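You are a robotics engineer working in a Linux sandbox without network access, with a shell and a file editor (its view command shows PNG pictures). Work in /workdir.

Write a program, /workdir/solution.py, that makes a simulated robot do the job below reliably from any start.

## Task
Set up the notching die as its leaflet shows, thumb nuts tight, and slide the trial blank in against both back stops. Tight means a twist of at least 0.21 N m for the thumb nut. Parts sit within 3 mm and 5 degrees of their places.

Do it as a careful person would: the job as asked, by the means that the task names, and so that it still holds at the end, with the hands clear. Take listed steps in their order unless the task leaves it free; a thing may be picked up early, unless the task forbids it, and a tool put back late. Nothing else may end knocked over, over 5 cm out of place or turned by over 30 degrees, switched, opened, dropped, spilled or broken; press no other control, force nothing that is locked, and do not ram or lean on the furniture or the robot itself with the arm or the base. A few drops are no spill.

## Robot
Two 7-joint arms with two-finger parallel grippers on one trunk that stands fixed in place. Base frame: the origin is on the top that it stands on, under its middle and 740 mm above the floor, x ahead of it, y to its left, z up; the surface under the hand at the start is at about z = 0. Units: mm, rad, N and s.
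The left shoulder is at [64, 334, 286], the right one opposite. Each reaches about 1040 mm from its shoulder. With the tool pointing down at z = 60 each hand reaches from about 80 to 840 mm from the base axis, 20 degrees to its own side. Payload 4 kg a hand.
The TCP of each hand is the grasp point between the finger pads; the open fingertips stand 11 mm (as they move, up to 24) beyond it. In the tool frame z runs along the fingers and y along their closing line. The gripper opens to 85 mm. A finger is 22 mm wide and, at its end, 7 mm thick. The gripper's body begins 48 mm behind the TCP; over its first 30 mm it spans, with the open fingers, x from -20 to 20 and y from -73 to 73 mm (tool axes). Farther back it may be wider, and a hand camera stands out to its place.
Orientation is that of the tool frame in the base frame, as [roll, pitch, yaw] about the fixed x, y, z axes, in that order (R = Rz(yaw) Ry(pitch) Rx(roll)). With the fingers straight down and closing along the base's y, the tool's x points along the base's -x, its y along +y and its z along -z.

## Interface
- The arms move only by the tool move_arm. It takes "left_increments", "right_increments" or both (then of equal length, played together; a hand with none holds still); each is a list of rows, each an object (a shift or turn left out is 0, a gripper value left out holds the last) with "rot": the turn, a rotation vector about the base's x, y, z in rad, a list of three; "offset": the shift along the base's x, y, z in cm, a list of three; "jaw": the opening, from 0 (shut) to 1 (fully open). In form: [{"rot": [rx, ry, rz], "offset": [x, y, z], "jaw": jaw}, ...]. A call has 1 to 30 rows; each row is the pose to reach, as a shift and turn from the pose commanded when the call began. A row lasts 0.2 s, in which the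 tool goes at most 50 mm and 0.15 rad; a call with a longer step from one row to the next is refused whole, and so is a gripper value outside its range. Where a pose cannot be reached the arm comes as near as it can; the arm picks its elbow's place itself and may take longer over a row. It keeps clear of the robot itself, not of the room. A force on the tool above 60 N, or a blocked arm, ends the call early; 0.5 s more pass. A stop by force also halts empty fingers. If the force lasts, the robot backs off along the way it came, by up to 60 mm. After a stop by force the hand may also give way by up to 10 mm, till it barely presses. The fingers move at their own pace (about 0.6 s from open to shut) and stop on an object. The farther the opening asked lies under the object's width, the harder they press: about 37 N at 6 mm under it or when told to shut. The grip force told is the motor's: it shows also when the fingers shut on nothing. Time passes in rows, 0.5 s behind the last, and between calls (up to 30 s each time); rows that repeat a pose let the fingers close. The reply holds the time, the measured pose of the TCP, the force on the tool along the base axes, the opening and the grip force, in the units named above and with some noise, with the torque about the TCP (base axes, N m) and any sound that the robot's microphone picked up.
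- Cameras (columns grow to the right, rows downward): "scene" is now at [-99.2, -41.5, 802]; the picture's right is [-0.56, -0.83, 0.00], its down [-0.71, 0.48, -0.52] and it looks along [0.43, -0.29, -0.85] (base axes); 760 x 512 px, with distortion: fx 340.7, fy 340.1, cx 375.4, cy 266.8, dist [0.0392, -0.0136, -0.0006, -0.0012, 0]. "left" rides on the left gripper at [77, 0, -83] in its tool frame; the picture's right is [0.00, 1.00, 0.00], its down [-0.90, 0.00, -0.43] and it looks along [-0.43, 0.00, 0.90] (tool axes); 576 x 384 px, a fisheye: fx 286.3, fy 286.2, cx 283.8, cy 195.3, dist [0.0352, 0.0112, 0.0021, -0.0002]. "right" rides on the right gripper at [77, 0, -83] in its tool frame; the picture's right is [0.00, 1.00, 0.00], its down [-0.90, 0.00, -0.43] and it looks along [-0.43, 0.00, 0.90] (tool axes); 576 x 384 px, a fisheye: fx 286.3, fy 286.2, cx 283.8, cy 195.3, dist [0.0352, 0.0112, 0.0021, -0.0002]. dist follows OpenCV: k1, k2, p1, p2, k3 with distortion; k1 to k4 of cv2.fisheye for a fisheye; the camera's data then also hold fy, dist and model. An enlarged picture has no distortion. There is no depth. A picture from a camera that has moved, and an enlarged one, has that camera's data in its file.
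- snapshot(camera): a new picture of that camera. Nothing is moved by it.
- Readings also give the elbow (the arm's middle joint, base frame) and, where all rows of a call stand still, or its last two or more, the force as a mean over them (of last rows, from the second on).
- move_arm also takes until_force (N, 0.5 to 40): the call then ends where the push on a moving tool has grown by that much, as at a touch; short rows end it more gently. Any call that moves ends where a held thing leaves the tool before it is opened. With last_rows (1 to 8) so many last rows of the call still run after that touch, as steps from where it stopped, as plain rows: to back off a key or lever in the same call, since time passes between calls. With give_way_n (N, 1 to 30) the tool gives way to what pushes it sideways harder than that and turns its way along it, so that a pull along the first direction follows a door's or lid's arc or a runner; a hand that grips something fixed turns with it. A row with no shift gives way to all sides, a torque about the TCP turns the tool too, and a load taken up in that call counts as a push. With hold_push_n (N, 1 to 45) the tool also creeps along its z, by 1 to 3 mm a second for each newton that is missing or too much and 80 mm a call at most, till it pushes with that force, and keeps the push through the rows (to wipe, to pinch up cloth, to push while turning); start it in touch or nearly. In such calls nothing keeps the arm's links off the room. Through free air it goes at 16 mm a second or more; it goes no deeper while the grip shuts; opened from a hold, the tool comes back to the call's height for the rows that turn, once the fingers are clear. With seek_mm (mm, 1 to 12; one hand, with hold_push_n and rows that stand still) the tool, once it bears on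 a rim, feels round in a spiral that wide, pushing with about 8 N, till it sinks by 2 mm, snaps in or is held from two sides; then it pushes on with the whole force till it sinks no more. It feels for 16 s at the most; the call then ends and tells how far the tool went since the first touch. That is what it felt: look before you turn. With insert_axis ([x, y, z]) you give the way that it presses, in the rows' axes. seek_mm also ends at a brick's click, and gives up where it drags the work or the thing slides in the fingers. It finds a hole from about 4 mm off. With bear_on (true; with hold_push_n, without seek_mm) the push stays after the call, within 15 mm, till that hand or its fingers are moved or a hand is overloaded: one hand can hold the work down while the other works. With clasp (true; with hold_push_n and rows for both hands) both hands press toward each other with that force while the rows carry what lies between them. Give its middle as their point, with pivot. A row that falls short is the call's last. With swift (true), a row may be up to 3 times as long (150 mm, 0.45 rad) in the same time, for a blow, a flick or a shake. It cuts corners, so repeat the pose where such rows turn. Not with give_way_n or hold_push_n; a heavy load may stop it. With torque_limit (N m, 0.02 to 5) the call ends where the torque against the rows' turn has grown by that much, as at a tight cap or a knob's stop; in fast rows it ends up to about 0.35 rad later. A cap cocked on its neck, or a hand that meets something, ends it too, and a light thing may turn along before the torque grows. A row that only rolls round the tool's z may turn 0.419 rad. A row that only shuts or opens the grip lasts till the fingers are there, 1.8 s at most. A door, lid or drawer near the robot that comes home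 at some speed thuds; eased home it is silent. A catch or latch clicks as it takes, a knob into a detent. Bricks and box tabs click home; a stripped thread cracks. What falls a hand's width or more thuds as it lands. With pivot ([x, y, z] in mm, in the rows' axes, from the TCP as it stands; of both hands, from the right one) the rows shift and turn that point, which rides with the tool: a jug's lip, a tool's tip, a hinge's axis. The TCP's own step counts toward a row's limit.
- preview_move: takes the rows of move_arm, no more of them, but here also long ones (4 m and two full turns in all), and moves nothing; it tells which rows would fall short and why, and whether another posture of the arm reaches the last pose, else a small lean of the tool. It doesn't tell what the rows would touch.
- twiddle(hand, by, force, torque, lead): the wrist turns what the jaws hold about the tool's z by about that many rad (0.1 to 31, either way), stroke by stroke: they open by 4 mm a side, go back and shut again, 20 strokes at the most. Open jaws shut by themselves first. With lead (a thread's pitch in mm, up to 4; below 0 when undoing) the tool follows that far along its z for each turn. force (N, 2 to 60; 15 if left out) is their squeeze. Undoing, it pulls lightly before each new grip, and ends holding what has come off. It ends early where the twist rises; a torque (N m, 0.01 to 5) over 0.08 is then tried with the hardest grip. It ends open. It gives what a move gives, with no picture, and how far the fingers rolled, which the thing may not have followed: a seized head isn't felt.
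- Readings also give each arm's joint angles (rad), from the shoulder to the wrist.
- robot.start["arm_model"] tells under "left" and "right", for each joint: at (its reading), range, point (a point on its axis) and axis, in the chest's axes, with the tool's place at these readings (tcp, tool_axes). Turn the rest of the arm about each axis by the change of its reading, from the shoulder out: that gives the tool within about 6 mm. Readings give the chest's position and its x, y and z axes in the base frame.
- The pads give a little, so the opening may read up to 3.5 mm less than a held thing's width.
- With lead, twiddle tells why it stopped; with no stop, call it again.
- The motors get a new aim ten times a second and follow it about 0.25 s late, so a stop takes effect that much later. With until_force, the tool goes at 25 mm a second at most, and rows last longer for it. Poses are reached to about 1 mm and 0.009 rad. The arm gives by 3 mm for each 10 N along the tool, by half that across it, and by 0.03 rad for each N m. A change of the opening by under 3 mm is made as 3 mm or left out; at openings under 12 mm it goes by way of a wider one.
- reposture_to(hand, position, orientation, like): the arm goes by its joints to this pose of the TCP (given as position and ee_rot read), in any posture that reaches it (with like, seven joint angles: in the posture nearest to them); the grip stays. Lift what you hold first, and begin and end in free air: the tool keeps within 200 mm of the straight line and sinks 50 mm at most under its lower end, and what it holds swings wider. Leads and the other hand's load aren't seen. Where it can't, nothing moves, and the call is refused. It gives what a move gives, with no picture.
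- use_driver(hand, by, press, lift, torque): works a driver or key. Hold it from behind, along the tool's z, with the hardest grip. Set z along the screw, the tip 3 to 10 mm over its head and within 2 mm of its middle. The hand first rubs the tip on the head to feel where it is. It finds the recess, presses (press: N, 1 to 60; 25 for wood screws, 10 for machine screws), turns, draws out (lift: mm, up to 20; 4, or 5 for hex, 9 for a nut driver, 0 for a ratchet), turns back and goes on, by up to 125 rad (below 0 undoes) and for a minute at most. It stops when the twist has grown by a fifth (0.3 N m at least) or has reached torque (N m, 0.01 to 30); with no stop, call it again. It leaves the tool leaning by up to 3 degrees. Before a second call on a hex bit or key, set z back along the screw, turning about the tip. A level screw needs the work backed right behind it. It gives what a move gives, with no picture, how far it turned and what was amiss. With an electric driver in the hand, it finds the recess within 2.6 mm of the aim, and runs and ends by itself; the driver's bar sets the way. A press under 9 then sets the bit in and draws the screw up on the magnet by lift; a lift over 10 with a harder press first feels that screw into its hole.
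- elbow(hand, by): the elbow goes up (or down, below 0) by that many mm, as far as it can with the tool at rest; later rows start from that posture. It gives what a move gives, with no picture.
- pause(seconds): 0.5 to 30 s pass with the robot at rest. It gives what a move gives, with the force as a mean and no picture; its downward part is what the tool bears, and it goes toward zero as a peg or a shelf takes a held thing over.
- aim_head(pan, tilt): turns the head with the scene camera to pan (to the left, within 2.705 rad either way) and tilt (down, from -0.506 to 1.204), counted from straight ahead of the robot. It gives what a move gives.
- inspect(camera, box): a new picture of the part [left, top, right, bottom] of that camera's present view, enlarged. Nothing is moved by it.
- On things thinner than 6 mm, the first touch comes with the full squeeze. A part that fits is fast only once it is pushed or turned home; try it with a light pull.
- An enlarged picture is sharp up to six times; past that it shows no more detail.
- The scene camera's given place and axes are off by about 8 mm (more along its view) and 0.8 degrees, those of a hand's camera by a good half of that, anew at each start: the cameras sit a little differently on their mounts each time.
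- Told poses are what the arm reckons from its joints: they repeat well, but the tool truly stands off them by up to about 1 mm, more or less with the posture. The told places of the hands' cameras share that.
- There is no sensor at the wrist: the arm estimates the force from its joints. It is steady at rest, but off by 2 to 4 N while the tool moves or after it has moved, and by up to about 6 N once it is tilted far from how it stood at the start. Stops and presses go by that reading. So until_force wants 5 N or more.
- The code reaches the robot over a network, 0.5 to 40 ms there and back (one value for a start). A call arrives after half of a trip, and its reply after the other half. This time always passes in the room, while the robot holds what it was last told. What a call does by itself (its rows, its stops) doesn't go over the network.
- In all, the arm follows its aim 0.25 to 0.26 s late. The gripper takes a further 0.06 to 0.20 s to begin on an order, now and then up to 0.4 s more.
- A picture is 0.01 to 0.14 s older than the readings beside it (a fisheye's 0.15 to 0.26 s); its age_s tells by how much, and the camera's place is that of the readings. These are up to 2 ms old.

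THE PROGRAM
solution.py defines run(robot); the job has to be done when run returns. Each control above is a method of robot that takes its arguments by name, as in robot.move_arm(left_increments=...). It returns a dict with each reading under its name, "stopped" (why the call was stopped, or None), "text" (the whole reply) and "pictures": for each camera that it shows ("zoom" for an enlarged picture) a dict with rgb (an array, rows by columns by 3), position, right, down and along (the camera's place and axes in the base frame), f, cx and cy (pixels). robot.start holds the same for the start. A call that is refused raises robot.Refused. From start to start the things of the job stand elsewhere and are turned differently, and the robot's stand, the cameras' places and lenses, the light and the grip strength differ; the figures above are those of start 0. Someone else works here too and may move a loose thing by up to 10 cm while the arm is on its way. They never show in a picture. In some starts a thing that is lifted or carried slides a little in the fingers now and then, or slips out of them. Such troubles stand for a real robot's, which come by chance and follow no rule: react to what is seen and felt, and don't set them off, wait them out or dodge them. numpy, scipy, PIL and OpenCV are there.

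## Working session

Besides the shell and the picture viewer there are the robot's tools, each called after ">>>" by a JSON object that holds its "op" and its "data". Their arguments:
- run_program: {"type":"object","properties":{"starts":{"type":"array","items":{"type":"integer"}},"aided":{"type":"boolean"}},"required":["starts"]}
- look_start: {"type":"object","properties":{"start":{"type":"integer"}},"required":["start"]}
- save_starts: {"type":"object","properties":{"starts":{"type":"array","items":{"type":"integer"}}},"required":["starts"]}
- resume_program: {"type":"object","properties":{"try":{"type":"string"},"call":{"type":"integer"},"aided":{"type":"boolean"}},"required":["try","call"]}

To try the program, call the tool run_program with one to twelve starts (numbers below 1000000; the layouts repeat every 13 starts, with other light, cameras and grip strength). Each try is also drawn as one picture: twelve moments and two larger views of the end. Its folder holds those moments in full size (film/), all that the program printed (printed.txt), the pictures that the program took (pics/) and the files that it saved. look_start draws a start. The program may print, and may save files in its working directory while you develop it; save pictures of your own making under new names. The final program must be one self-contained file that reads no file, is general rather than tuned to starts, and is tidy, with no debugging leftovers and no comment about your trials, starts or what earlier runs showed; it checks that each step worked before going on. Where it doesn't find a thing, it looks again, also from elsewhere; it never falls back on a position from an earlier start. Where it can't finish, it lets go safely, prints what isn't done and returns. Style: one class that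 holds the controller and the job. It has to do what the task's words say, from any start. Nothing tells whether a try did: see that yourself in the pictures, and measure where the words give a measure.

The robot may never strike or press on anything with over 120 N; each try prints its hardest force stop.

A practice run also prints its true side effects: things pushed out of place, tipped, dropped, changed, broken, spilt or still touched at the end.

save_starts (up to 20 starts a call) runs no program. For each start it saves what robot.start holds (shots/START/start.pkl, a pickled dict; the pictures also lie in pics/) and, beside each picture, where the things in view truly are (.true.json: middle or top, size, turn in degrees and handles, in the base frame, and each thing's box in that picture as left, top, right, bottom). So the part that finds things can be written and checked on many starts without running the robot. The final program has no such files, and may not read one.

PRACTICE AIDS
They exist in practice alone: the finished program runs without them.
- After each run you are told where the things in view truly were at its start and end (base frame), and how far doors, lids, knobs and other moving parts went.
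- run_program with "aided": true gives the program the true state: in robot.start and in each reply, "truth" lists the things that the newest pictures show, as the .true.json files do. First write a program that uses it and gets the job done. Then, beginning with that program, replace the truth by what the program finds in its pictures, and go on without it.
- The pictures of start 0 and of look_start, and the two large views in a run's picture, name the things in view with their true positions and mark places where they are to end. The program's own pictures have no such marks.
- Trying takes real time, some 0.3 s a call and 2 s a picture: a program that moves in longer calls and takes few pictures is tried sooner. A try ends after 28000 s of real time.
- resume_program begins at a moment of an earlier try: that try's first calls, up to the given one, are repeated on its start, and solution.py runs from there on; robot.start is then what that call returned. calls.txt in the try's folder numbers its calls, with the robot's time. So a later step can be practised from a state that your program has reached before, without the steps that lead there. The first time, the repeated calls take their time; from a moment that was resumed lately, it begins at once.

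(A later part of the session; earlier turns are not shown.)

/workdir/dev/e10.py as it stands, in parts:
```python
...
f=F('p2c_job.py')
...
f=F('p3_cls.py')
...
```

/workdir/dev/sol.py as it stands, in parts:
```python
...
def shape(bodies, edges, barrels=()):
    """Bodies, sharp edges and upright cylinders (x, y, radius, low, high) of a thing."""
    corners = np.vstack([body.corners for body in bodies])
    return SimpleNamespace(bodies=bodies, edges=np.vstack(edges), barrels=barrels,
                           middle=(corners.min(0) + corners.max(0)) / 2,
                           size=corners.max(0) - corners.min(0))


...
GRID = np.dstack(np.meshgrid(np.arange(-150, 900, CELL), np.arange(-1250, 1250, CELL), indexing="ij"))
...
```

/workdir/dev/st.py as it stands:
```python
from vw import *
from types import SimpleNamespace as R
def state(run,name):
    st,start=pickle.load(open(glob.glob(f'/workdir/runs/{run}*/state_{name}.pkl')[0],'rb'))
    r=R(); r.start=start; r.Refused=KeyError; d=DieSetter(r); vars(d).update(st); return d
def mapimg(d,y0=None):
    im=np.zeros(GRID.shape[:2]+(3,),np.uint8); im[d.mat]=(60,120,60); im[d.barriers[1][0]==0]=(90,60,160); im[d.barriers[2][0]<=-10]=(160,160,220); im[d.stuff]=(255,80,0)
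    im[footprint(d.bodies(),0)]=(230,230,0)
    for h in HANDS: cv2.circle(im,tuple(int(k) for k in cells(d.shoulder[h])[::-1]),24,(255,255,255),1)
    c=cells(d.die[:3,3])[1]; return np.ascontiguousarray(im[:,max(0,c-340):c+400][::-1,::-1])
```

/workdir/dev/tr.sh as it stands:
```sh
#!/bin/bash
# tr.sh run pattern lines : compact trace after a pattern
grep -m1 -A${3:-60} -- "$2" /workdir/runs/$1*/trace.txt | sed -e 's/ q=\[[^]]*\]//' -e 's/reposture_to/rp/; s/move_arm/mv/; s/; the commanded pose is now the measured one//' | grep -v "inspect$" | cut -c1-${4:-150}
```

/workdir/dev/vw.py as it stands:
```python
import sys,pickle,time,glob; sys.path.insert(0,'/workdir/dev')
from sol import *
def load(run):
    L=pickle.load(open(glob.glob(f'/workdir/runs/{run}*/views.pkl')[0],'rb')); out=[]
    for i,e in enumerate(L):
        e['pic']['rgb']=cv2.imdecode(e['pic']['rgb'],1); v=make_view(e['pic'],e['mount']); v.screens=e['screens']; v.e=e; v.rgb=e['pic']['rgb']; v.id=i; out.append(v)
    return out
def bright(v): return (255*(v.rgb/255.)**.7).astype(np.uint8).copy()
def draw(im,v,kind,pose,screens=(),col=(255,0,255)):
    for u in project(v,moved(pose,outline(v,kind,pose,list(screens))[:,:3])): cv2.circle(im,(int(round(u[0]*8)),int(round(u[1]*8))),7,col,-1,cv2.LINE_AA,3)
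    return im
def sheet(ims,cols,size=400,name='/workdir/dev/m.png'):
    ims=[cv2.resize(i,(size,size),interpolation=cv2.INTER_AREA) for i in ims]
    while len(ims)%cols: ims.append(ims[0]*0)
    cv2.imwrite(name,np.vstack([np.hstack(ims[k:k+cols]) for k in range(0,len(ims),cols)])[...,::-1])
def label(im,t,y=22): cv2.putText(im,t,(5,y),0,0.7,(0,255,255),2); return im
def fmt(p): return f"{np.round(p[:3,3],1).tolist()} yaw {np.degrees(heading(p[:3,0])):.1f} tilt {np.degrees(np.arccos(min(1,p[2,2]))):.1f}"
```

```bash
cd /workdir/dev && ./tr.sh 022_start168 "STATE state_blank" 130 170
```

```text
STATE state_blank after call 392
>> see_blank
>> find blank
<< find [([203.0, 452.0, 40.0], 1.0)]
#393 t=1194.8 rp l n=0 p=[204.3, 451.1, 268.0] F=[-0.2, 2.0, -0.9] o=42.0   
#394 t=1196.3 mv l n=2 p=[203.3, 451.1, 267.7] F=[-0.8, 2.8, -1.1] o=85.2   
  view 95 left eye [269. 413. 351.]
#396 t=1204.7 rp l n=0 p=[202.4, 452.4, 267.0] F=[0.0, 2.0, -0.3] o=85.2   
#397 t=1205.6 mv l n=2 p=[202.1, 453.5, 268.2] F=[-0.3, 1.8, -0.4] o=85.2   
  view 96 left eye [203. 531. 351.]
<< see_blank [202.1, 453.2, 40.2] yaw 13.0 tilt 0.0
>> pinch blank [202.1, 453.2, 40.2] yaw 13.0 tilt 0.0
>> plan_pinch blank [202.1, 453.2, 40.2] yaw 13.0 tilt 0.0
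<< plan_pinch ('left', 'tip [-36.0, 30.0, 0.0] dir -30 roll -1', 6.96)
#399 t=1226.8 rp l n=0 p=[133.9, 476.3, 180.9] F=[-1.2, 1.4, -0.7] o=85.2   
#400 t=1229.5 rp l n=0 p=[89.4, 494.6, 126.6] F=[-2.0, 3.7, 0.2] o=85.2   
#401 t=1230.4 mv l n=2 p=[90.4, 494.8, 126.8] F=[-2.1, 3.5, 0.2] o=58.5   
  view 97 left eye [-11. 446. 141.]
#403 t=1232.7 mv l n=8 p=[89.8, 494.0, 67.1] F=[-1.6, 4.1, 1.7] o=58.5   
  view 98 left eye [-11. 446.  80.]
#405 t=1235.8 mv l n=12 p=[138.7, 479.5, 66.8] F=[-2.5, 4.0, 0.1] o=58.5   
#406 t=1237.1 mv l n=1 p=[138.5, 479.7, 66.4] F=[-2.3, 4.0, 0.1] o=0.9   
#407 t=1239.6 mv l n=10 p=[139.1, 480.1, 126.9] F=[-1.3, 4.3, -1.3] o=0.9   
>> hand_over
>> plan_handing left right
<< plan_handing ('tip [-34.0, 0.0, 0.0] dir 0 roll -1', 6.69)
#408 t=1243.2 rp l n=0 p=[138.0, 477.4, 188.9] F=[-1.8, 2.8, -1.3] o=0.9   
#409 t=1246.3 rp l n=0 p=[338.6, 505.2, 227.1] F=[-0.1, 2.2, -1.5] o=0.9   
#410 t=1249.4 rp l n=0 p=[505.6, 213.6, 402.3] F=[-0.4, 3.3, -2.9] o=0.9   
#411 t=1252.5 rp l n=0 p=[214.9, -112.5, 661.3] F=[0.1, 1.3, -1.9] o=0.9   
#412 t=1255.4 rp l n=0 p=[342.0, -182.8, 260.4] F=[-0.8, 1.9, -1.2] o=0.9   
#413 t=1256.3 mv l n=2 p=[341.9, -184.2, 261.0] F=[-0.7, 0.7, -1.5] o=0.9   
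>> see_held_blank 
#414 t=1259.6 rp r n=0 p=[305.9, -516.5, 420.3] F=[-1.1, -2.5, 0.3] o=85.2   
#415 t=1263.8 rp r n=0 p=[299.2, -240.9, 488.0] F=[0.5, -1.3, 0.4] o=85.2   
#416 t=1264.7 mv r n=2 p=[299.4, -241.0, 487.8] F=[0.5, -1.3, 0.4] o=85.2   
  view 99 right eye [ 233. -203.  571.]
<< see_held_blank ('[294.1, -259.9, 260.1] yaw -90.2 tilt 0.2', 'tip [-56.0, 36.0, 0.0] dir -30 roll -1')
#418 t=1269.1 rp r n=0 p=[361.9, -424.5, 435.3] F=[0.0, 3.1, -1.0] o=85.2   
#419 t=1271.8 rp r n=0 p=[300.5, -341.8, 260.2] F=[4.9, 2.1, 0.3] o=85.2   
#420 t=1273.2 mv r n=2 p=[299.4, -342.1, 259.8] F=[4.7, 2.2, 0.5] o=44.0   
#421 t=1274.1 mv r n=2 p=[294.0, -360.9, 261.1] F=[5.0, 4.6, -0.2] o=44.0   
#422 t=1276.7 mv r n=10 p=[293.8, -317.2, 260.0] F=[5.1, 1.3, -0.9] o=44.0   
#423 t=1278.0 mv r n=1 p=[293.8, -317.3, 260.2] F=[3.9, 3.4, -0.5] o=0.9   
#424 t=1279.1 mv l n=1 p=[342.0, -184.2, 261.0] F=[-0.7, 0.8, -0.1] o=44.0   
#425 t=1280.7 mv l n=5 p=[363.6, -145.1, 261.1] F=[-0.6, -0.6, -0.5] o=44.0   
>> hand_over
>> plan_handing right left
<< plan_handing ('tip [-34.0, 28.0, 0.0] dir 0 roll -1', 3.87)
#426 t=1311.8 rp l n=0 p=[363.3, -144.6, 322.0] F=[-0.4, 0.8, 0.3] o=44.0   
#427 t=1315.0 rp l n=0 p=[468.6, 360.9, 301.9] F=[-1.1, 1.8, -0.9] o=44.0   
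#428 t=1318.3 rp l n=0 p=[31.7, 672.9, 350.1] F=[0.1, 1.3, -0.2] o=44.0   
#429 t=1319.2 mv l n=2 p=[32.8, 673.2, 348.6] F=[1.1, 1.8, -0.2] o=44.0   
#430 t=1320.1 rp r n=0 p=[300.1, -297.6, 259.8] F=[4.1, 1.5, -1.0] o=0.9   
#431 t=1321.1 mv r n=2 p=[300.1, -297.8, 260.4] F=[5.0, 1.6, -0.2] o=0.9   
>> see_held_blank 
#432 t=1324.2 rp l n=0 p=[379.9, 608.1, 395.6] F=[-1.0, 2.5, -1.6] o=44.0   
#433 t=1327.3 rp l n=0 p=[545.2, 225.8, 438.9] F=[0.6, 2.9, -0.9] o=44.0   
#434 t=1330.2 rp l n=0 p=[299.6, -173.6, 477.5] F=[-0.9, 2.9, -0.9] o=44.0   
#435 t=1331.1 mv l n=2 p=[300.2, -173.2, 478.0] F=[-1.8, 2.6, -1.1] o=85.2   
  view 100 left eye [301. -74. 534.]
<< see_held_blank ('[303.3, -226.3, 260.3] yaw 90.3 tilt 0.3', 'tip [-48.0, 4.0, 0.0] dir -0 roll -1')
#437 t=1335.9 rp l n=0 p=[552.1, -179.1, 418.2] F=[-1.0, 3.0, -1.9] o=85.2   
#438 t=1340.2 rp l n=0 p=[563.9, -179.3, 397.9] F=[-0.9, 2.5, -0.8] o=85.2   
#439 t=1344.6 rp l n=0 p=[327.9, -138.6, 400.9] F=[-0.2, 2.4, -1.1] o=85.2   
#440 t=1346.1 rp l n=0 p=[327.9, -138.8, 320.6] F=[-1.0, 2.8, -0.3] o=85.2   
#441 t=1347.3 rp l n=0 p=[327.9, -138.9, 260.4] F=[-2.8, 0.8, 0.0] o=85.2   
#442 t=1348.2 mv l n=2 p=[327.8, -137.5, 260.7] F=[-2.0, 1.6, 0.0] o=44.0   
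#443 t=1349.2 mv l n=2 p=[330.7, -124.6, 260.8] F=[-1.3, 1.7, -0.8] o=44.0   
#444 t=1351.7 mv l n=10 p=[330.5, -168.7, 261.5] F=[-1.1, 2.3, -0.2] o=44.0   
#445 t=1353.1 mv l n=1 p=[330.5, -168.6, 261.1] F=[-1.1, 2.2, -0.4] o=0.9   
#446 t=1354.2 mv r n=1 p=[300.0, -297.7, 260.5] F=[3.7, 1.9, -0.4] o=44.0   
#447 t=1355.7 mv r n=5 p=[300.3, -341.8, 260.4] F=[5.4, 3.6, -0.8] o=44.0   
>> feed 
#448 t=1358.9 rp r n=0 p=[32.7, -673.2, 349.0] F=[-0.3, -0.6, -1.6] o=44.0   
#449 t=1359.8 mv r n=2 p=[32.9, -673.2, 348.9] F=[0.0, -0.3, -1.6] o=44.0   
#450 t=1362.9 rp l n=0 p=[331.5, -169.0, 480.7] F=[-1.7, 2.5, -2.3] o=0.9   
#451 t=1367.0 rp l n=0 p=[531.8, -37.9, 470.7] F=[-1.7, 3.5, -2.7] o=0.9   
REFUSED rp it found no way there; nothing moved
#453 t=1369.4 rp l n=0 p=[540.0, 67.1, 447.5] F=[-1.6, 3.7, -1.7] o=0.9   
#454 t=1371.5 rp l n=0 p=[478.7, 153.2, 418.2] F=[-0.1, 3.7, -1.2] o=0.9   
#455 t=1373.6 rp l n=0 p=[364.9, 204.5, 402.2] F=[-1.7, 2.7, -1.4] o=0.9   
#456 t=1375.7 rp l n=0 p=[221.6, 234.3, 416.5] F=[0.0, 3.0, -2.2] o=0.9   
#457 t=1377.8 rp l n=0 p=[161.3, 170.9, 416.1] F=[1.0, 3.1, -1.5] o=0.9   
#458 t=1379.8 rp l n=0 p=[79.2, 142.9, 416.2] F=[0.0, 2.3, -2.5] o=0.9   
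#459 t=1381.9 rp l n=0 p=[-8.0, 154.2, 416.0] F=[1.2, 2.9, -3.7] o=0.9   
#460 t=1384.0 rp l n=0 p=[-79.6, 203.5, 416.6] F=[0.1, 3.2, -1.0] o=0.9   
#461 t=1385.7 rp l n=0 p=[-60.7, 172.2, 305.3] F=[-1.3, 2.6, 0.4] o=0.9   
#462 t=1387.4 rp l n=0 p=[-8.8, 168.4, 218.5] F=[-1.3, 3.0, -0.6] o=0.9   
#463 t=1389.1 rp l n=0 p=[58.2, 179.0, 163.2] F=[-0.5, 3.0, 1.1] o=0.9   
#464 t=1390.8 rp l n=0 p=[127.8, 197.9, 134.9] F=[-1.1, 4.4, -0.4] o=0.9   
#465 t=1391.7 mv l n=2 p=[128.5, 198.1, 135.7] F=[-1.9, 4.1, -0.6] o=0.9   
>> see_held_blank 
#466 t=1395.0 rp r n=0 p=[375.5, -591.7, 351.2] F=[-1.3, -2.2, 0.7] o=44.0   
#467 t=1398.1 rp r n=0 p=[517.1, -203.8, 342.7] F=[0.1, -0.4, -0.3] o=44.0   
#468 t=1401.2 rp r n=0 p=[240.9, 172.0, 325.1] F=[0.7, -0.9, 0.8] o=44.0   
#469 t=1402.6 mv r n=2 p=[241.1, 171.9, 325.1] F=[1.5, -1.2, -0.3] o=85.2   
  view 101 right eye [174. 210. 408.]
<< see_held_blank ('[191.5, 173.4, 132.1] yaw 3.0 tilt 2.9', 'tip [-37.0, 27.0, 0.0] dir -3 roll -1')
#471 t=1406.6 rp r n=0 p=[518.2, -205.8, 342.5] F=[-0.9, 0.0, -1.5] o=85.2   
#472 t=1409.7 rp r n=0 p=[375.9, -592.2, 350.9] F=[1.0, -0.3, 0.6] o=85.2   
#473 t=1412.8 rp r n=0 p=[32.5, -673.4, 348.7] F=[1.9, -0.7, 0.2] o=85.2   
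#474 t=1413.7 mv r n=2 p=[32.9, -673.5, 348.8] F=[2.1, -0.7, 0.2] o=85.2   
#475 t=1414.6 rp l n=0 p=[124.8, 198.5, 135.2] F=[-1.3, 2.9, -0.5] o=0.9   
#476 t=1415.5 mv l n=2 p=[124.7, 199.5, 135.9] F=[-1.4, 2.7, -1.3] o=0.9   
#477 t=1417.9 mv l n=9 p=[124.9, 198.9, 75.0] F=[-1.8, 2.9, -1.3] o=0.9   
#478 t=1420.1 mv l n=21 p=[150.3, 199.6, 75.4] F=[-0.2, 4.6, -0.1] o=0.9 stopped in row 8 (left hand): the force on the tool changed by as much as was asked; the commande
#479 t=1423.0 mv l n=12 p=[124.8, 198.4, 135.7] F=[-0.7, 3.3, -0.6] o=0.9   
<< FAIL feed the blank does not go in under the strippers
>> recover
#480 pause
#481 t=1426.5 mv l n=8 p=[121.0, 195.8, 174.4] F=[-0.2, 2.5, 0.3] o=0.0 stopped in row 6 (left hand): the held thing left the tool  thud
<< FAIL recover the blank slipped
>> feed 
#482 t=1427.9 rp l n=0 p=[124.3, 199.2, 135.0] F=[-1.9, 2.6, 1.1] o=0.0   
<< FAIL feed the blank slipped
>> recover
#483 pause
#484 t=1432.4 mv l n=8 p=[119.3, 196.6, 195.3] F=[-0.5, 3.7, 1.7] o=0.0   
>> see_blank
>> find blank
#485 t=1435.6 rp l n=0 p=[50.3, 170.3, 206.6] F=[0.9, 1.8, -0.3] o=0.0   
#486 t=1436.5 mv l n=2 p=[51.2, 170.3, 207.5] F=[0.1, 3.7, -0.5] o=84.8   
```

```bash
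cd /workdir/dev && cat > t37.py <<'F'
from vw import *
V=load('022_start168'); ims=[]
for i in (98,99,100,101,102,103):
    v=V[i]; im=bright(v); fits=[f for f in v.e.get('fits',[]) if f['kind']=='blank']
    print(i,v.e['camera'],np.round(v.e['mount'][:3,3],1),[(round(f['share'],2),fmt(f['pose'])) for f in v.e.get('fits',[]) if f['kind'] in('blank','die')][:9])
    if fits: f=max(fits,key=lambda f:f['share']); draw(im,v,'blank',f['pose'])
    ims.append(label(im,str(i)))
sheet(ims,3,size=520)
F
python3 t37.py
```

```text
98 left [ 0.4  0.5 -0.2] [(np.float64(1.0), '[201.8, 452.5, 40.0] yaw 13.1 tilt 0.0')]
99 right [0. 0. 0.] [(np.float64(0.76), '[330.8, 156.6, 0.5] yaw -0.4 tilt 0.1'), (np.float64(1.0), '[294.1, -259.9, 266.9] yaw -90.2 tilt 0.4'), (np.float64(1.0), '[294.1, -259.9, 266.9] yaw -90.2 tilt 0.4'), (np.float64(1.0), '[294.1, -259.9, 266.9] yaw -90.2 tilt 0.4'), (np.float64(0.43), '[294.0, -258.5, 265.6] yaw -91.4 tilt 0.2'), (np.float64(1.0), '[294.1, -259.9, 266.8] yaw -90.1 tilt 0.4'), (np.float64(0.12), '[291.1, -221.5, 260.4] yaw -116.9 tilt 0.2'), (np.float64(0.19), '[316.9, -265.2, 260.3] yaw -62.8 tilt 0.2')]
100 left [ 0.4  0.5 -0.2] [(0.0, '[331.2, 171.1, 0.0] yaw 0.1 tilt 0.0'), (np.float64(1.0), '[303.3, -226.3, 259.3] yaw 90.3 tilt 0.5'), (np.float64(1.0), '[303.3, -226.4, 259.2] yaw 90.3 tilt 0.5'), (np.float64(1.0), '[303.3, -226.3, 259.3] yaw 90.3 tilt 0.5'), (np.float64(1.0), '[303.4, -226.4, 259.2] yaw 90.3 tilt 0.4'), (np.float64(1.0), '[303.3, -226.3, 259.3] yaw 90.3 tilt 0.5'), (np.float64(0.22), '[311.6, -259.8, 261.3] yaw 60.8 tilt 0.3'), (np.float64(0.18), '[277.2, -250.7, 260.2] yaw 120.3 tilt 0.3')]
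101 right [0. 0. 0.] [(np.float64(0.91), '[328.1, 156.2, 6.3] yaw -0.2 tilt 0.4'), (np.float64(0.99), '[191.5, 173.4, 132.4] yaw 3.0 tilt 2.9'), (np.float64(0.99), '[191.5, 173.4, 132.4] yaw 3.0 tilt 2.9'), (np.float64(0.99), '[191.5, 173.4, 132.4] yaw 3.0 tilt 2.9'), (np.float64(0.27), '[189.4, 163.4, 132.7] yaw -14.7 tilt 2.9'), (np.float64(0.99), '[191.5, 173.4, 132.4] yaw 3.0 tilt 2.9'), (np.float64(0.28), '[190.7, 165.2, 133.8] yaw -17.3 tilt 2.9'), (np.float64(0.25), '[200.4, 214.8, 130.8] yaw 33.8 tilt 2.9')]
102 left [ 0.4  0.5 -0.2] [(np.float64(0.45), '[138.0, 160.8, 40.0] yaw -5.2 tilt 0.0'), (np.float64(1.0), '[140.8, 173.1, 0.0] yaw -5.2 tilt 0.0')]
103 left [ 0.4  0.5 -0.2] [(np.float64(0.48), '[146.8, 159.1, 40.0] yaw -5.4 tilt 0.0'), (np.float64(0.6), '[140.5, 160.6, 0.0] yaw -5.4 tilt 0.0'), (np.float64(1.0), '[141.5, 173.2, 0.4] yaw -5.4 tilt 0.0')]
```

View /workdir/dev/m.png

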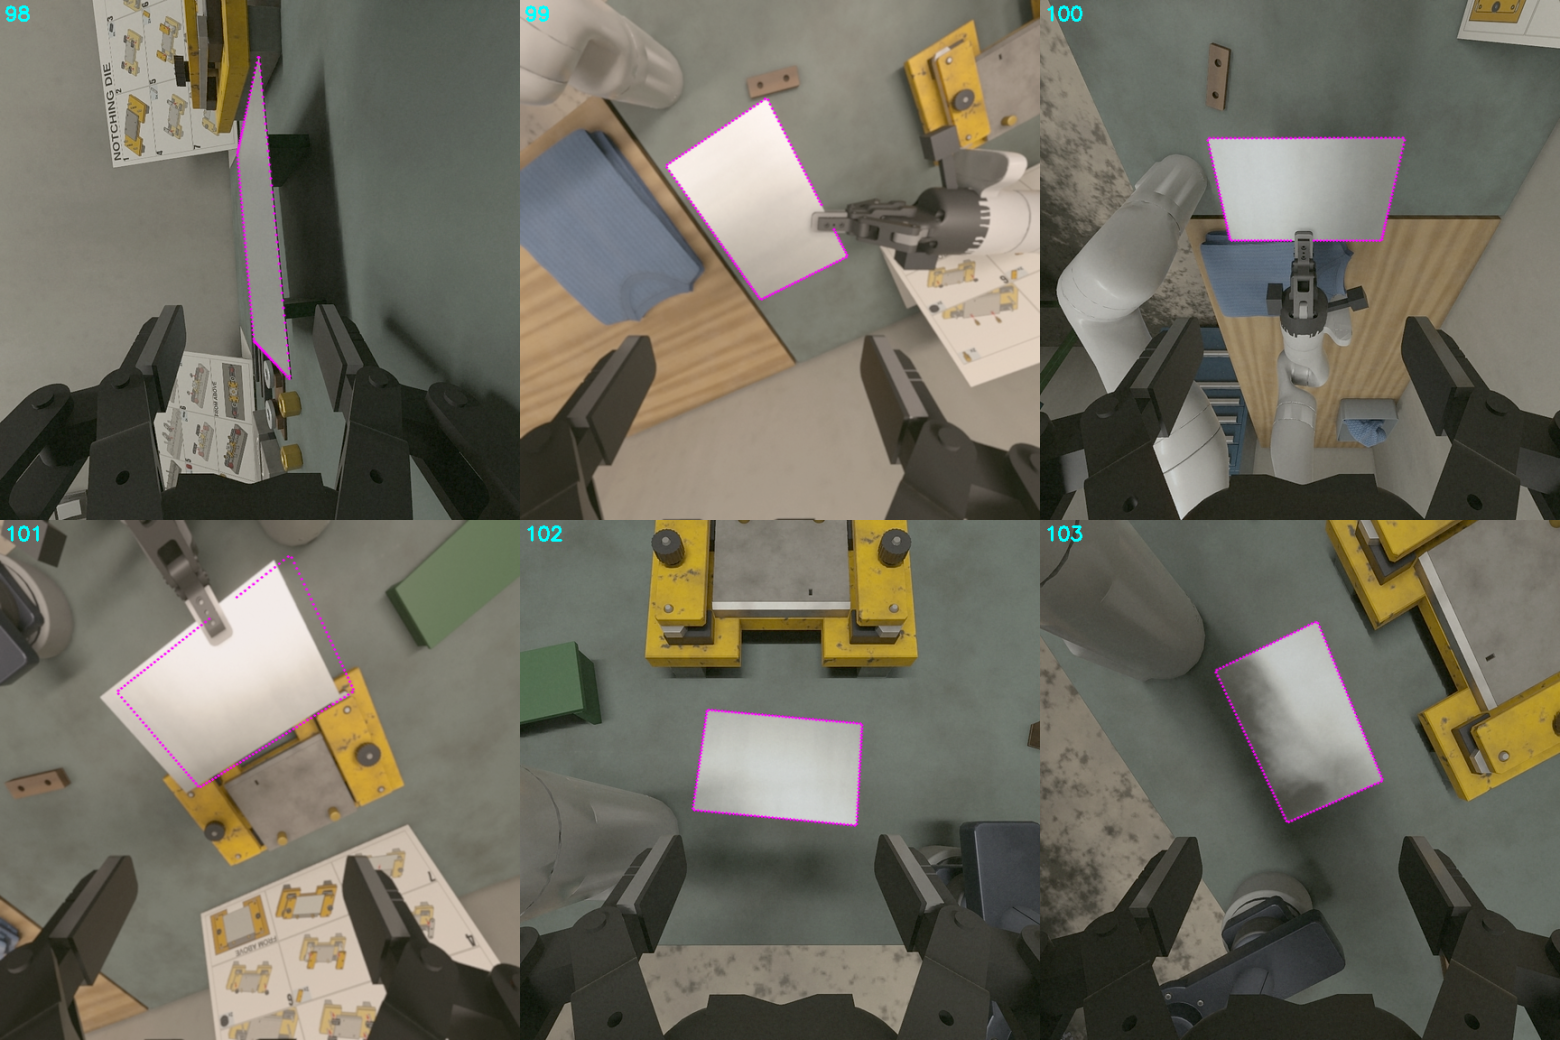

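```bash
cd /workdir/dev && sed -n 430,475p ../runs/022_start167/trace.txt | sed -e 's/ q=\[[^]]*\]//' -e 's/reposture_to/rp/; s/move_arm/mv/' | grep -v inspect | cut -c1-200; ./tr.sh 022_start159 ">> tighten" 75 260 | grep -v "^#.* rp \|view" | cut -c1-250
```

```text
  view 70 right eye [ 415. -527.  250.]
#274 t=624.9 rp r n=0 p=[415.4, -492.3, 165.7] F=[-0.4, 0.6, -0.1] o=85.1   
#275 t=625.8 mv r n=2 p=[415.7, -492.5, 165.9] F=[-0.7, 1.1, 0.0] o=85.1   
  view 71 right eye [ 332. -539.  222.]
>> find stripper 
<< find [([449.0, -475.0, 0.0], 1.0)]
>> bring_out stripper [448.6, -475.3, 0.0] yaw -72.6 tilt 0.0
>> drag stripper [448.6, -475.3, 0.0] yaw -72.6 tilt 0.0 
#277 t=640.4 rp r n=0 p=[459.3, -471.5, 134.0] F=[-0.6, -0.1, 0.1] o=85.1   
#278 t=641.3 mv r n=2 p=[459.7, -471.8, 133.1] F=[-0.4, -0.5, 1.8] o=30.0   
  view 72 right eye [ 387. -492.  215.]
#280 t=643.9 mv r n=5 p=[458.7, -471.7, 45.4] F=[-1.5, 1.2, 0.5] o=30.0   
#281 t=645.9 mv r n=7 p=[458.9, -471.9, 33.6] F=[-0.4, 0.9, -0.8] o=30.0 stopped in row 7 (right hand): the force on the tool changed by as much as was asked; the commanded pose now lies on the row's 
#282 t=648.1 mv r n=21 p=[461.1, -474.0, 33.8] F=[-0.4, -0.4, -0.2] o=30.3 stopped in row 9 (right hand): the force on the tool passed its limit at 60 N (the readings are from after the stop); the com
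#283 t=649.4 mv r n=4 p=[460.8, -474.5, 49.0] F=[2.9, 2.0, -0.9] o=30.3   
#284 t=651.3 mv r n=7 p=[462.0, -473.3, 132.6] F=[-1.1, 1.0, -0.4] o=30.3   
  view 73 right eye [ 389. -494.  214.]
>> find stripper 
<< find [([450.0, -476.0, 0.0], 1.0)]
>> bring_out stripper [450.0, -476.2, 0.0] yaw -72.4 tilt 0.0
>> drag stripper [450.0, -476.2, 0.0] yaw -72.4 tilt 0.0 
#286 t=663.6 rp r n=0 p=[460.8, -472.7, 133.3] F=[-0.5, 0.9, -1.6] o=30.3   
#287 t=664.6 mv r n=2 p=[460.8, -472.7, 133.2] F=[-0.7, 1.2, -1.8] o=30.3   
  view 74 right eye [ 389. -494.  215.]
#289 t=667.5 mv r n=5 p=[459.9, -471.8, 45.3] F=[-0.7, -0.1, -1.4] o=30.3   
#290 t=669.4 mv r n=7 p=[460.6, -472.2, 33.5] F=[-0.3, 2.0, 0.6] o=30.3 stopped in row 7 (right hand): the force on the tool changed by as much as was asked; the commanded pose now lies on the row's l
#291 t=674.1 mv r n=21 p=[500.8, -580.8, 33.9] F=[-3.6, 9.0, 26.3] o=28.9   
#292 t=678.5 mv r n=19 p=[533.0, -717.2, 33.8] F=[-1.7, 3.9, 26.6] o=28.9   
#293 t=680.3 mv r n=4 p=[529.3, -715.3, 34.2] F=[1.5, 1.5, 6.1] o=26.3   
#294 t=682.2 mv r n=7 p=[530.5, -718.6, 127.0] F=[-0.1, -1.1, -1.3] o=30.3   
#295 t=683.3 mv r n=3 p=[532.7, -718.0, 133.4] F=[-1.5, -1.0, -2.7] o=30.3   
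  view 75 right eye [ 461. -741.  215.]
>> find stripper 
<< find [([514.0, -700.0, 0.0], 1.0)]
>> pick stripper [514.0, -700.1, 0.0] yaw -75.7 tilt 0.0 right cost 1.41 tilt 0
#297 t=692.1 rp r n=0 p=[513.6, -699.2, 127.7] F=[-0.9, 0.5, -1.3] o=30.3   
#298 t=693.1 mv r n=2 p=[513.3, -700.2, 128.1] F=[-0.3, 0.4, -0.7] o=64.4   
  view 76 right eye [ 529. -774.  210.]
#300 t=696.5 mv r n=4 p=[514.5, -699.5, 62.6] F=[0.1, -0.6, -1.4] o=64.4   
>> tighten nut [281.5, -686.5, 89.0] yaw 60.1 tilt 0.1
#321 t=594.1 mv r n=2 p=[281.9, -686.0, 175.6] F=[-0.7, 0.9, -1.9] o=44.1   
#323 t=595.0 mv r n=1 p=[281.1, -686.3, 140.4] F=[-0.4, -0.9, 0.6] o=44.1   
#324 t=596.9 mv r n=7 p=[282.3, -686.2, 115.2] F=[-0.7, 0.1, 1.8] o=44.1   
#325 t=656.5 twiddle r n=0 p=[281.9, -686.1, 112.8] F=[-0.5, -1.7, -0.4] o=42.0   
#326 t=728.1 twiddle r n=0 p=[281.9, -686.2, 109.0] F=[-2.2, -0.6, 1.2] o=41.7   
#327 t=787.4 twiddle r n=0 p=[281.9, -686.6, 107.3] F=[-1.2, 0.1, 0.5] o=41.7   
#328 t=858.3 twiddle r n=0 p=[282.0, -686.3, 107.4] F=[-0.2, 1.7, 0.7] o=41.1   
#329 t=915.9 twiddle r n=0 p=[281.6, -686.3, 107.2] F=[-0.8, -0.7, 1.2] o=40.8 it turns too hard, or the strokes slip, at about 0.32 N m  
#330 t=917.7 mv r n=6 p=[282.2, -686.1, 167.5] F=[-0.3, -0.7, 0.5] o=40.8   
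#333 t=924.1 mv r n=2 p=[282.3, -685.7, 171.8] F=[-1.5, 1.1, 0.7] o=44.1   
#335 t=924.9 mv r n=1 p=[280.8, -686.6, 136.0] F=[-0.6, -0.9, 0.9] o=44.1   
#336 t=926.8 mv r n=7 p=[281.7, -685.7, 111.4] F=[-0.6, -0.9, 2.8] o=44.1   
#337 t=1001.5 twiddle r n=0 p=[281.3, -686.9, 113.9] F=[1.6, -0.8, -0.2] o=42.0   
#338 t=1066.0 twiddle r n=0 p=[281.7, -686.4, 116.1] F=[-0.1, -0.8, 2.3] o=42.0   
#339 t=1139.0 twiddle r n=0 p=[282.0, -686.1, 122.7] F=[-0.3, -0.6, 1.6] o=0.0 the grip shut on nothing  
#340 t=1140.7 mv r n=6 p=[281.3, -685.9, 182.8] F=[0.6, -0.8, 0.1] o=0.0   
#343 t=1146.3 mv r n=2 p=[280.7, -686.5, 172.0] F=[-0.7, -1.0, -0.1] o=44.7   
#345 t=1147.1 mv r n=1 p=[281.7, -685.8, 136.2] F=[-1.0, -1.4, 1.1] o=44.7   
#346 t=1149.0 mv r n=7 p=[282.0, -686.2, 111.8] F=[-0.2, -1.2, 1.5] o=44.7   
#347 t=1214.6 twiddle r n=0 p=[281.8, -686.2, 113.8] F=[-0.5, -0.3, 0.8] o=42.0   
#348 t=1290.2 twiddle r n=0 p=[281.9, -686.2, 116.9] F=[-0.6, -1.0, 1.1] o=42.0   
#349 t=1334.4 twiddle r n=0 p=[282.1, -687.0, 122.7] F=[0.7, -0.8, 0.4] o=0.0 the grip shut on nothing  
#350 t=1336.1 mv r n=6 p=[282.0, -687.0, 182.4] F=[0.1, -1.5, -0.3] o=0.0   
<< FAIL tighten the nut does not come tight
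>> recover
#352 pause
>> tighten nut [281.7, -687.0, 81.9] yaw 0.0 tilt 0.0
#354 t=1340.8 mv r n=2 p=[281.4, -685.9, 171.4] F=[-1.4, -1.4, 0.6] o=43.5   
#356 t=1341.7 mv r n=1 p=[281.3, -686.6, 136.7] F=[0.0, -0.6, 1.0] o=43.5   
#357 t=1343.6 mv r n=7 p=[281.4, -686.2, 111.8] F=[-0.5, -0.4, 2.4] o=43.5   
#358 t=1404.9 twiddle r n=0 p=[281.7, -685.6, 114.7] F=[0.5, -1.0, 1.0] o=42.0   
#359 t=1447.2 twiddle r n=0 p=[281.6, -686.3, 115.4] F=[0.1, -1.7, 0.1] o=42.0 it turns too hard, or the strokes slip, at about 0.32 N m  
#360 t=1449.1 mv r n=7 p=[281.4, -686.5, 175.8] F=[-0.6, -2.3, 1.9] o=42.0   
#363 t=1452.3 mv r n=2 p=[281.5, -686.1, 171.0] F=[-1.2, -1.5, -0.6] o=44.7   
#365 t=1453.2 mv r n=1 p=[281.4, -686.7, 136.2] F=[-0.9, -0.6, 0.9] o=44.7   
#366 t=1455.1 mv r n=7 p=[281.7, -686.0, 112.0] F=[0.6, -0.5, 1.1] o=44.7   
#367 t=1528.3 twiddle r n=0 p=[281.8, -685.6, 113.6] F=[-0.6, -2.8, -0.2] o=41.7   
#368 t=1589.0 twiddle r n=0 p=[281.9, -686.2, 115.7] F=[-1.7, -0.6, 0.0] o=42.0   
#369 t=1632.9 twiddle r n=0 p=[281.8, -686.4, 117.9] F=[-0.7, -0.3, -0.2] o=42.0 it turns too hard, or the strokes slip, at about 0.31 N m  
#370 t=1634.8 mv r n=7 p=[281.8, -685.7, 178.1] F=[0.6, -0.6, -1.6] o=42.0   
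#373 t=1638.2 mv r n=2 p=[281.6, -686.4, 170.8] F=[-0.2, -0.4, -0.8] o=44.7   
#375 t=1639.2 mv r n=1 p=[281.0, -686.0, 136.3] F=[-1.1, 0.2, 1.7] o=45.3   
#376 t=1641.1 mv r n=7 p=[282.7, -686.1, 111.9] F=[-0.8, -0.5, 0.9] o=44.7   
#377 t=1707.2 twiddle r n=0 p=[281.9, -687.1, 114.4] F=[-1.7, 0.3, 1.2] o=41.1   
#378 t=1749.0 twiddle r n=0 p=[282.0, -686.2, 115.7] F=[-1.5, -0.5, 1.5] o=42.0 the twist at the wrist rose to the torque asked for  
#379 t=1750.9 mv r n=7 p=[281.3, -685.7, 175.8] F=[-0.5, 0.4, -1.0] o=41.7   
```

```bash
cd /workdir/dev && cat > t38.py <<'F'
from st import *
ims=[]
for r in sorted(glob.glob('/workdir/runs/022*'))+sorted(glob.glob('/workdir/runs/019*')):
    try: d=state(r.split('/')[-1],'blank')
    except Exception as e: continue
    p=d.mat.mean(1)[:70]; rise=p[2:]-p[:-2]
    print(r[-12:],np.round(d.die[:2,3]),'edge',GRID[1+rise.argmax(),0,0],'wall',d.wall,(p[20:45]*100).round().astype(int).tolist())
    if '022' in r: ims.append(mapimg(d)[:, :740])
w=min(i.shape[1] for i in ims); ims=[i[150:,:w] for i in ims]
cv2.imwrite('m.png',np.vstack([np.hstack(ims[k:k+2]) for k in (0,2,4)])[...,::-1])
F
python3 t38.py
```

```text
022_start156 [ 331. -530.] edge -52.0 wall 740.0 [1, 1, 1, 1, 2, 1, 1, 1, 1, 0, 0, 0, 0, 0, 0, 0, 0, 0, 0, 0, 0, 0, 0, 0, 0]
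022_start157 [332. 169.] edge -52.0 wall 744.0 [5, 5, 4, 4, 3, 3, 2, 2, 2, 0, 0, 0, 0, 0, 0, 0, 0, 0, 0, 0, 0, 0, 0, 0, 0]
022_start159 [ 281. -580.] edge -100.0 wall 690.0 [0, 0, 0, 16, 19, 36, 47, 47, 47, 47, 47, 47, 46, 49, 49, 49, 49, 49, 48, 48, 48, 48, 47, 47, 47]
022_start161 [ 332. -530.] edge -54.0 wall 742.0 [8, 6, 6, 5, 5, 3, 1, 0, 0, 0, 0, 0, 0, 0, 0, 0, 0, 0, 0, 0, 0, 0, 0, 0, 0]
022_start167 [ 332. -429.] edge -54.0 wall 746.0 [2, 2, 2, 1, 1, 1, 1, 1, 1, 0, 0, 0, 0, 0, 0, 0, 0, 0, 0, 0, 0, 0, 0, 0, 1]
022_start168 [331. 171.] edge -52.0 wall 740.0 [1, 1, 1, 1, 1, 1, 1, 1, 1, 1, 1, 1, 1, 0, 0, 0, 0, 0, 0, 0, 0, 0, 0, 0, 0]
019_start143 [ 331. -530.] edge -54.0 wall 742.0 [1, 0, 1, 1, 2, 3, 3, 4, 3, 3, 2, 2, 2, 1, 1, 0, 0, 0, 0, 0, 0, 0, 0, 0, 1]
019_start145 [331. 170.] edge -52.0 wall 740.0 [4, 5, 4, 4, 3, 3, 3, 2, 2, 2, 2, 2, 1, 1, 1, 1, 1, 1, 1, 1, 1, 1, 1, 1, 1]
019_start147 [330. 171.] edge -56.0 wall 738.0 [4, 4, 5, 5, 4, 4, 5, 5, 4, 4, 4, 4, 3, 2, 2, 2, 2, 2, 1, 0, 0, 0, 0, 0, 0]
019_start148 [ 330. -530.] edge -56.0 wall 742.0 [15, 15, 15, 14, 14, 14, 12, 11, 11, 10, 9, 8, 7, 7, 6, 5, 3, 3, 2, 0, 0, 0, 1, 0, 0]
019_start149 [331. 170.] edge -52.0 wall 742.0 [3, 2, 2, 2, 2, 1, 1, 1, 1, 1, 1, 1, 1, 1, 1, 2, 2, 2, 2, 2, 2, 2, 2, 2, 2]
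019_start150 [ 332. -530.] edge -54.0 wall 742.0 [2, 1, 2, 2, 2, 2, 1, 0, 0, 0, 0, 0, 0, 0, 0, 0, 0, 0, 0, 0, 0, 0, 0, 0, 0]
019_start151 [331. 169.] edge -54.0 wall 740.0 [2, 2, 2, 1, 1, 1, 0, 1, 1, 1, 0, 0, 0, 0, 0, 0, 1, 1, 1, 1, 2, 2, 3, 3, 4]
019_start152 [331. 171.] edge -56.0 wall 744.0 [6, 6, 5, 4, 4, 4, 4, 4, 4, 4, 4, 3, 3, 2, 2, 2, 2, 2, 2, 2, 2, 2, 2, 1, 2]
019_start153 [332. 170.] edge -52.0 wall 740.0 [0, 0, 0, 0, 0, 0, 0, 0, 0, 0, 0, 0, 0, 0, 0, 0, 0, 0, 0, 0, 0, 0, 0, 0, 0]
019_start154 [ 331. -431.] edge -56.0 wall 742.0 [8, 7, 6, 5, 5, 5, 5, 5, 5, 5, 5, 5, 5, 5, 5, 5, 5, 5, 5, 5, 5, 5, 5, 5, 6]
019_start155 [330. 170.] edge -58.0 wall 744.0 [37, 37, 37, 37, 37, 37, 36, 36, 35, 35, 33, 32, 31, 30, 29, 28, 28, 27, 27, 26, 26, 26, 26, 28, 31]
```

View /workdir/dev/m.png

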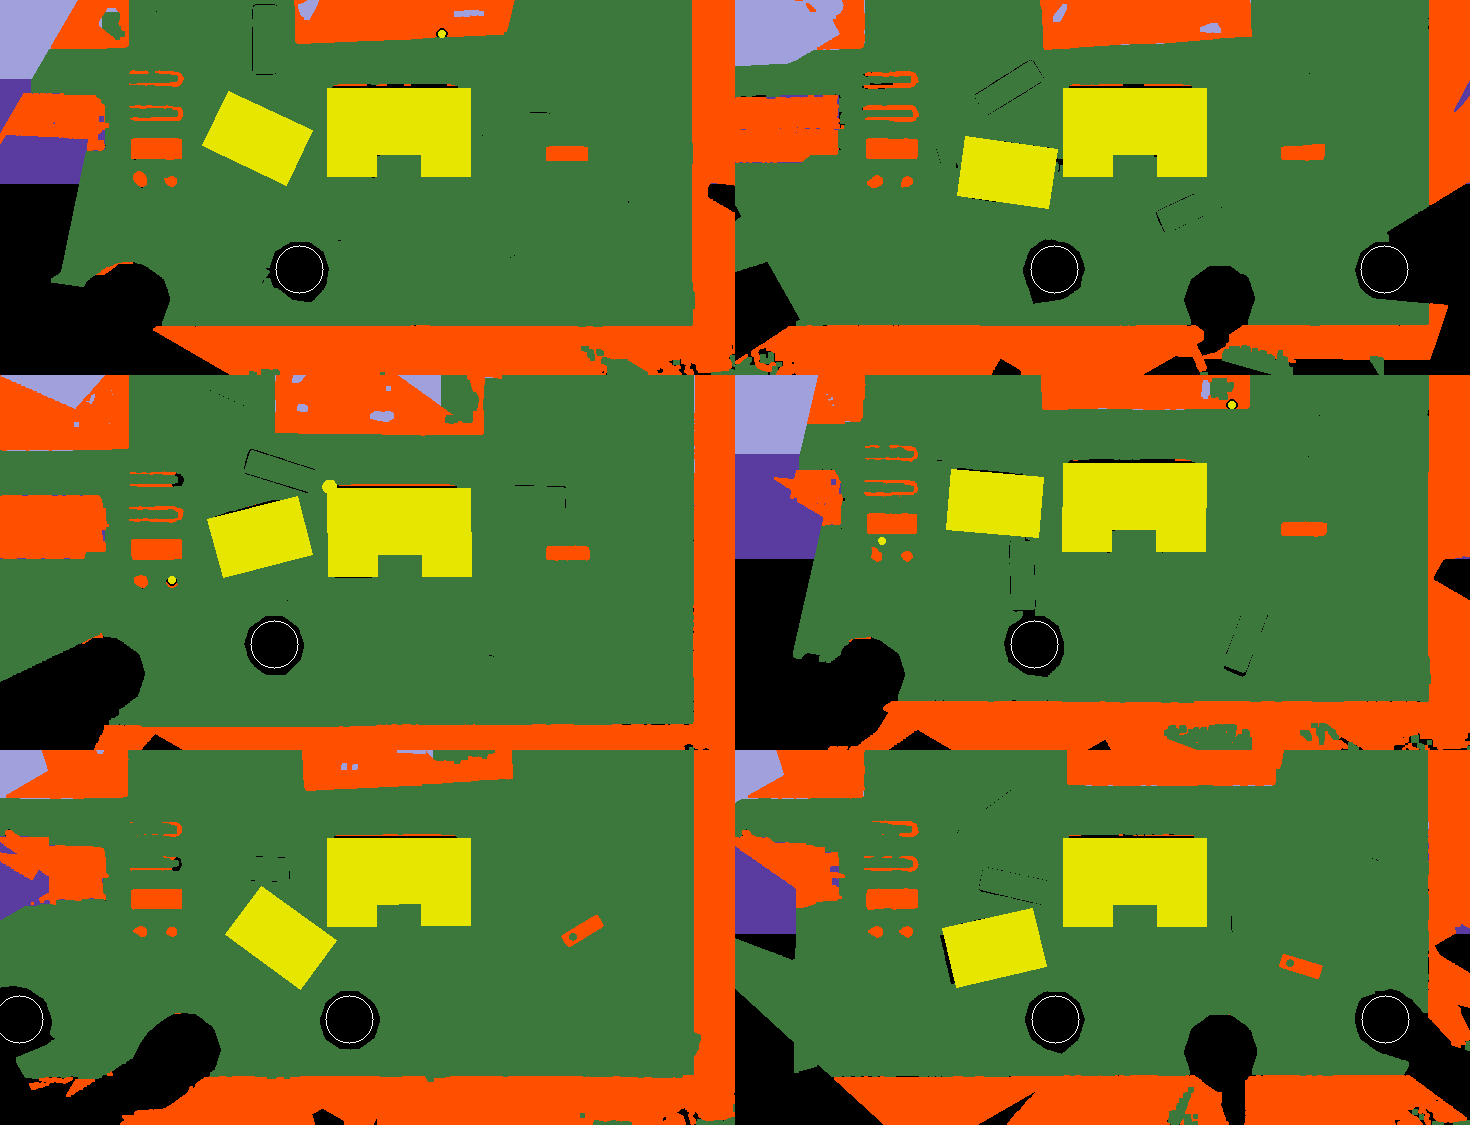

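```bash
cd /workdir/dev && cat t34.py; cat x6.py 2>/dev/null | head -50; python3 - <<'F'
from vw import *
for r in ('020','021'):
    V=load(r); print(r,[(v.id,v.e['camera'],v.e['load'] and v.e['load'][0],v.e['tool'] is not None and np.round(v.e['tool'][:3,3]).tolist()) for v in V])
F
```

```text
from st import *
def rpy(p): return np.round(p[:3,3],1).tolist(),np.round(Rotation.from_matrix(p[:3,:3]).as_euler('xyz',degrees=True),2).tolist(),'corners z',np.round(moved(p,[(60,92,0),(60,-92,0),(-60,92,0),(-60,-92,0)])[:,2],1).tolist()
for run,src,own,top,sc in (('021_start150','019_start150',[0,3],5,4),('020_start151','019_start151',[0,1],7,6)):
    V=load(run); d=state(src,'blank'); tool=V[0].e['tool']; grip=V[top].e['load'][1]; exp=tool@inverse(grip); print(run,'exp',rpy(exp))
    scr=d.bodies()[len(SHAPES['die'].bodies):-1]+placed(SHAPES['blank'].bodies,exp)
    pads=tool@shift(z=fingertip(1)-12)
    for k in (top,sc):
        v=V[k]; die,s=align([v],'die',d.die,(7,7,8,0.012,0.012,0.012),scr); print(' die',s,rpy(die)[:2]); v.eye=d.die@inverse(die)@v.eye
        for sp in ((6,0.01,6,0,0.08,0),(6,1,6,0.015,0.08,0.015)):
            p,s=align([v],'blank',exp,sp,frame=pads); print('  view',k,round(s,2),rpy(p))
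        p0,s=align([v],'blank',exp,(6,0.01,6,0,0.08,0),frame=pads)
        for o in own:
            p,s=align([V[o]],'blank',p0,(0,0.5,0,0.012,0,0.012),frame=pads); print('   own',o,round(s,2),rpy(p))
        p,s=align([v,V[own[0]]],'blank',p0,(1,0.5,1,0.012,0.01,0.012),frame=pads); print('   both',round(s,2),rpy(p))
    if '150' in run: ims=[draw(bright(V[o]),V[o],'blank',p) for o in (0,3,5)]
sheet(ims,3,size=450)
def run(robot):
    d=load_state(robot,'/workdir/runs/014_start8/state_gauge.pkl')
    try:
        d.undone=d.undone
        for kind in ('gauge','stripper','nut'):
            seats=[d.die@s for s in STEPS[kind]]
            while seats: d.persist(d.fit_one,kind,seats)
        d.persist(d.start_blank); d.persist(d.push_blank)
    except Exception: say(traceback.format_exc())
    finish()
020 [(0, 'left', 'blank', [73.0, 146.0, 121.0]), (1, 'left', 'blank', [73.0, 145.0, 121.0]), (2, 'left', 'blank', [73.0, 146.0, 121.0]), (3, 'left', 'blank', [73.0, 146.0, 121.0]), (4, 'scene', 'blank', False), (5, 'scene', 'blank', False), (6, 'scene', 'blank', False), (7, 'right', 'blank', [239.0, 171.0, 304.0])]
021 [(0, 'right', None, [130.0, -605.0, 74.0]), (1, 'right', 'blank', [130.0, -605.0, 75.0]), (2, 'right', 'blank', [130.0, -605.0, 75.0]), (3, 'right', 'blank', [130.0, -605.0, 75.0]), (4, 'scene', 'blank', False), (5, 'left', 'blank', [240.0, -399.0, 263.0])]
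```

```bash
cd /workdir/dev && python3 t34.py 2>&1 | cut -c1-200
```

```text
021_start150 exp ([186.6, -530.0, 71.1], [0.0, 3.44, 0.06], 'corners z', [67.5, 67.5, 74.7, 74.7])
 die 0.929368029739777 ([333.1, -535.1, 2.9], [-0.63, -0.2, 0.51])
  view 5 1.0 ([191.0, -527.5, 70.8], [0.05, 3.44, 0.89], 'corners z', [67.3, 67.1, 74.5, 74.3])
  view 5 1.0 ([191.0, -527.4, 71.2], [0.16, 3.45, 0.89], 'corners z', [67.9, 67.4, 75.1, 74.6])
   own 0 1.0 ([190.8, -527.5, 68.7], [-0.56, 4.27, 0.89], 'corners z', [63.3, 65.1, 72.2, 74.0])
   own 3 1.0 ([190.9, -527.5, 69.2], [-0.47, 3.97, 0.89], 'corners z', [64.3, 65.8, 72.6, 74.1])
   both 0.98 ([190.8, -527.7, 69.1], [-0.5, 4.5, 0.88], 'corners z', [63.6, 65.1, 73.0, 74.6])
 die 0.8421052631578947 ([326.7, -542.3, 12.6], [-0.96, -0.01, 0.55])
  view 4 0.99 ([191.0, -527.4, 70.8], [0.06, 3.44, 0.96], 'corners z', [67.3, 67.1, 74.5, 74.3])
  view 4 0.99 ([191.2, -527.3, 70.6], [-0.23, 3.43, 0.79], 'corners z', [66.6, 67.4, 73.8, 74.6])
   own 0 0.98 ([190.9, -527.4, 68.7], [-0.55, 4.24, 0.95], 'corners z', [63.3, 65.1, 72.2, 74.0])
   own 3 1.0 ([190.9, -527.4, 69.2], [-0.46, 3.97, 0.95], 'corners z', [64.3, 65.8, 72.6, 74.1])
   both 0.94 ([192.4, -528.4, 68.7], [-0.42, 4.4, 0.51], 'corners z', [63.4, 64.8, 72.6, 74.0])
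020_start151 exp ([124.4, 168.0, 98.8], [-21.01, 16.5, 10.46], 'corners z', [50.1, 113.4, 84.2, 147.5])
 die 0.9596774193548387 ([335.9, 174.8, -2.4], [0.16, -0.08, 0.28])
  view 7 1.0 ([126.9, 163.9, 100.1], [-21.97, 15.17, 6.96], 'corners z', [51.2, 117.6, 82.6, 149.0])
  view 7 1.0 ([126.9, 164.0, 100.7], [-22.03, 14.98, 7.06], 'corners z', [51.8, 118.5, 82.9, 149.5])
   own 0 1.0 ([126.5, 163.3, 98.8], [-22.06, 17.08, 6.16], 'corners z', [48.2, 114.2, 83.4, 149.5])
   own 1 1.0 ([127.0, 164.1, 100.7], [-21.86, 15.38, 6.88], 'corners z', [51.7, 117.8, 83.6, 149.6])
   both 0.99 ([127.0, 163.9, 100.7], [-21.81, 15.31, 6.91], 'corners z', [51.8, 117.8, 83.5, 149.5])
 die 0.9521276595744681 ([344.0, 164.6, 7.7], [0.04, -0.72, -0.17])
  view 6 1.0 ([126.8, 163.3, 100.4], [-21.94, 15.21, 7.06], 'corners z', [51.5, 117.8, 83.0, 149.3])
  view 6 1.0 ([126.8, 163.3, 100.5], [-21.9, 15.16, 7.09], 'corners z', [51.7, 117.9, 83.1, 149.3])
   own 0 1.0 ([126.5, 162.7, 99.1], [-22.02, 17.12, 6.26], 'corners z', [48.5, 114.4, 83.8, 149.7])
   own 1 1.0 ([126.6, 162.8, 99.3], [-22.06, 17.12, 6.25], 'corners z', [48.6, 114.6, 83.9, 149.9])
   both 0.99 ([126.7, 163.2, 101.1], [-21.76, 15.35, 7.08], 'corners z', [52.3, 118.1, 84.1, 149.9])
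```

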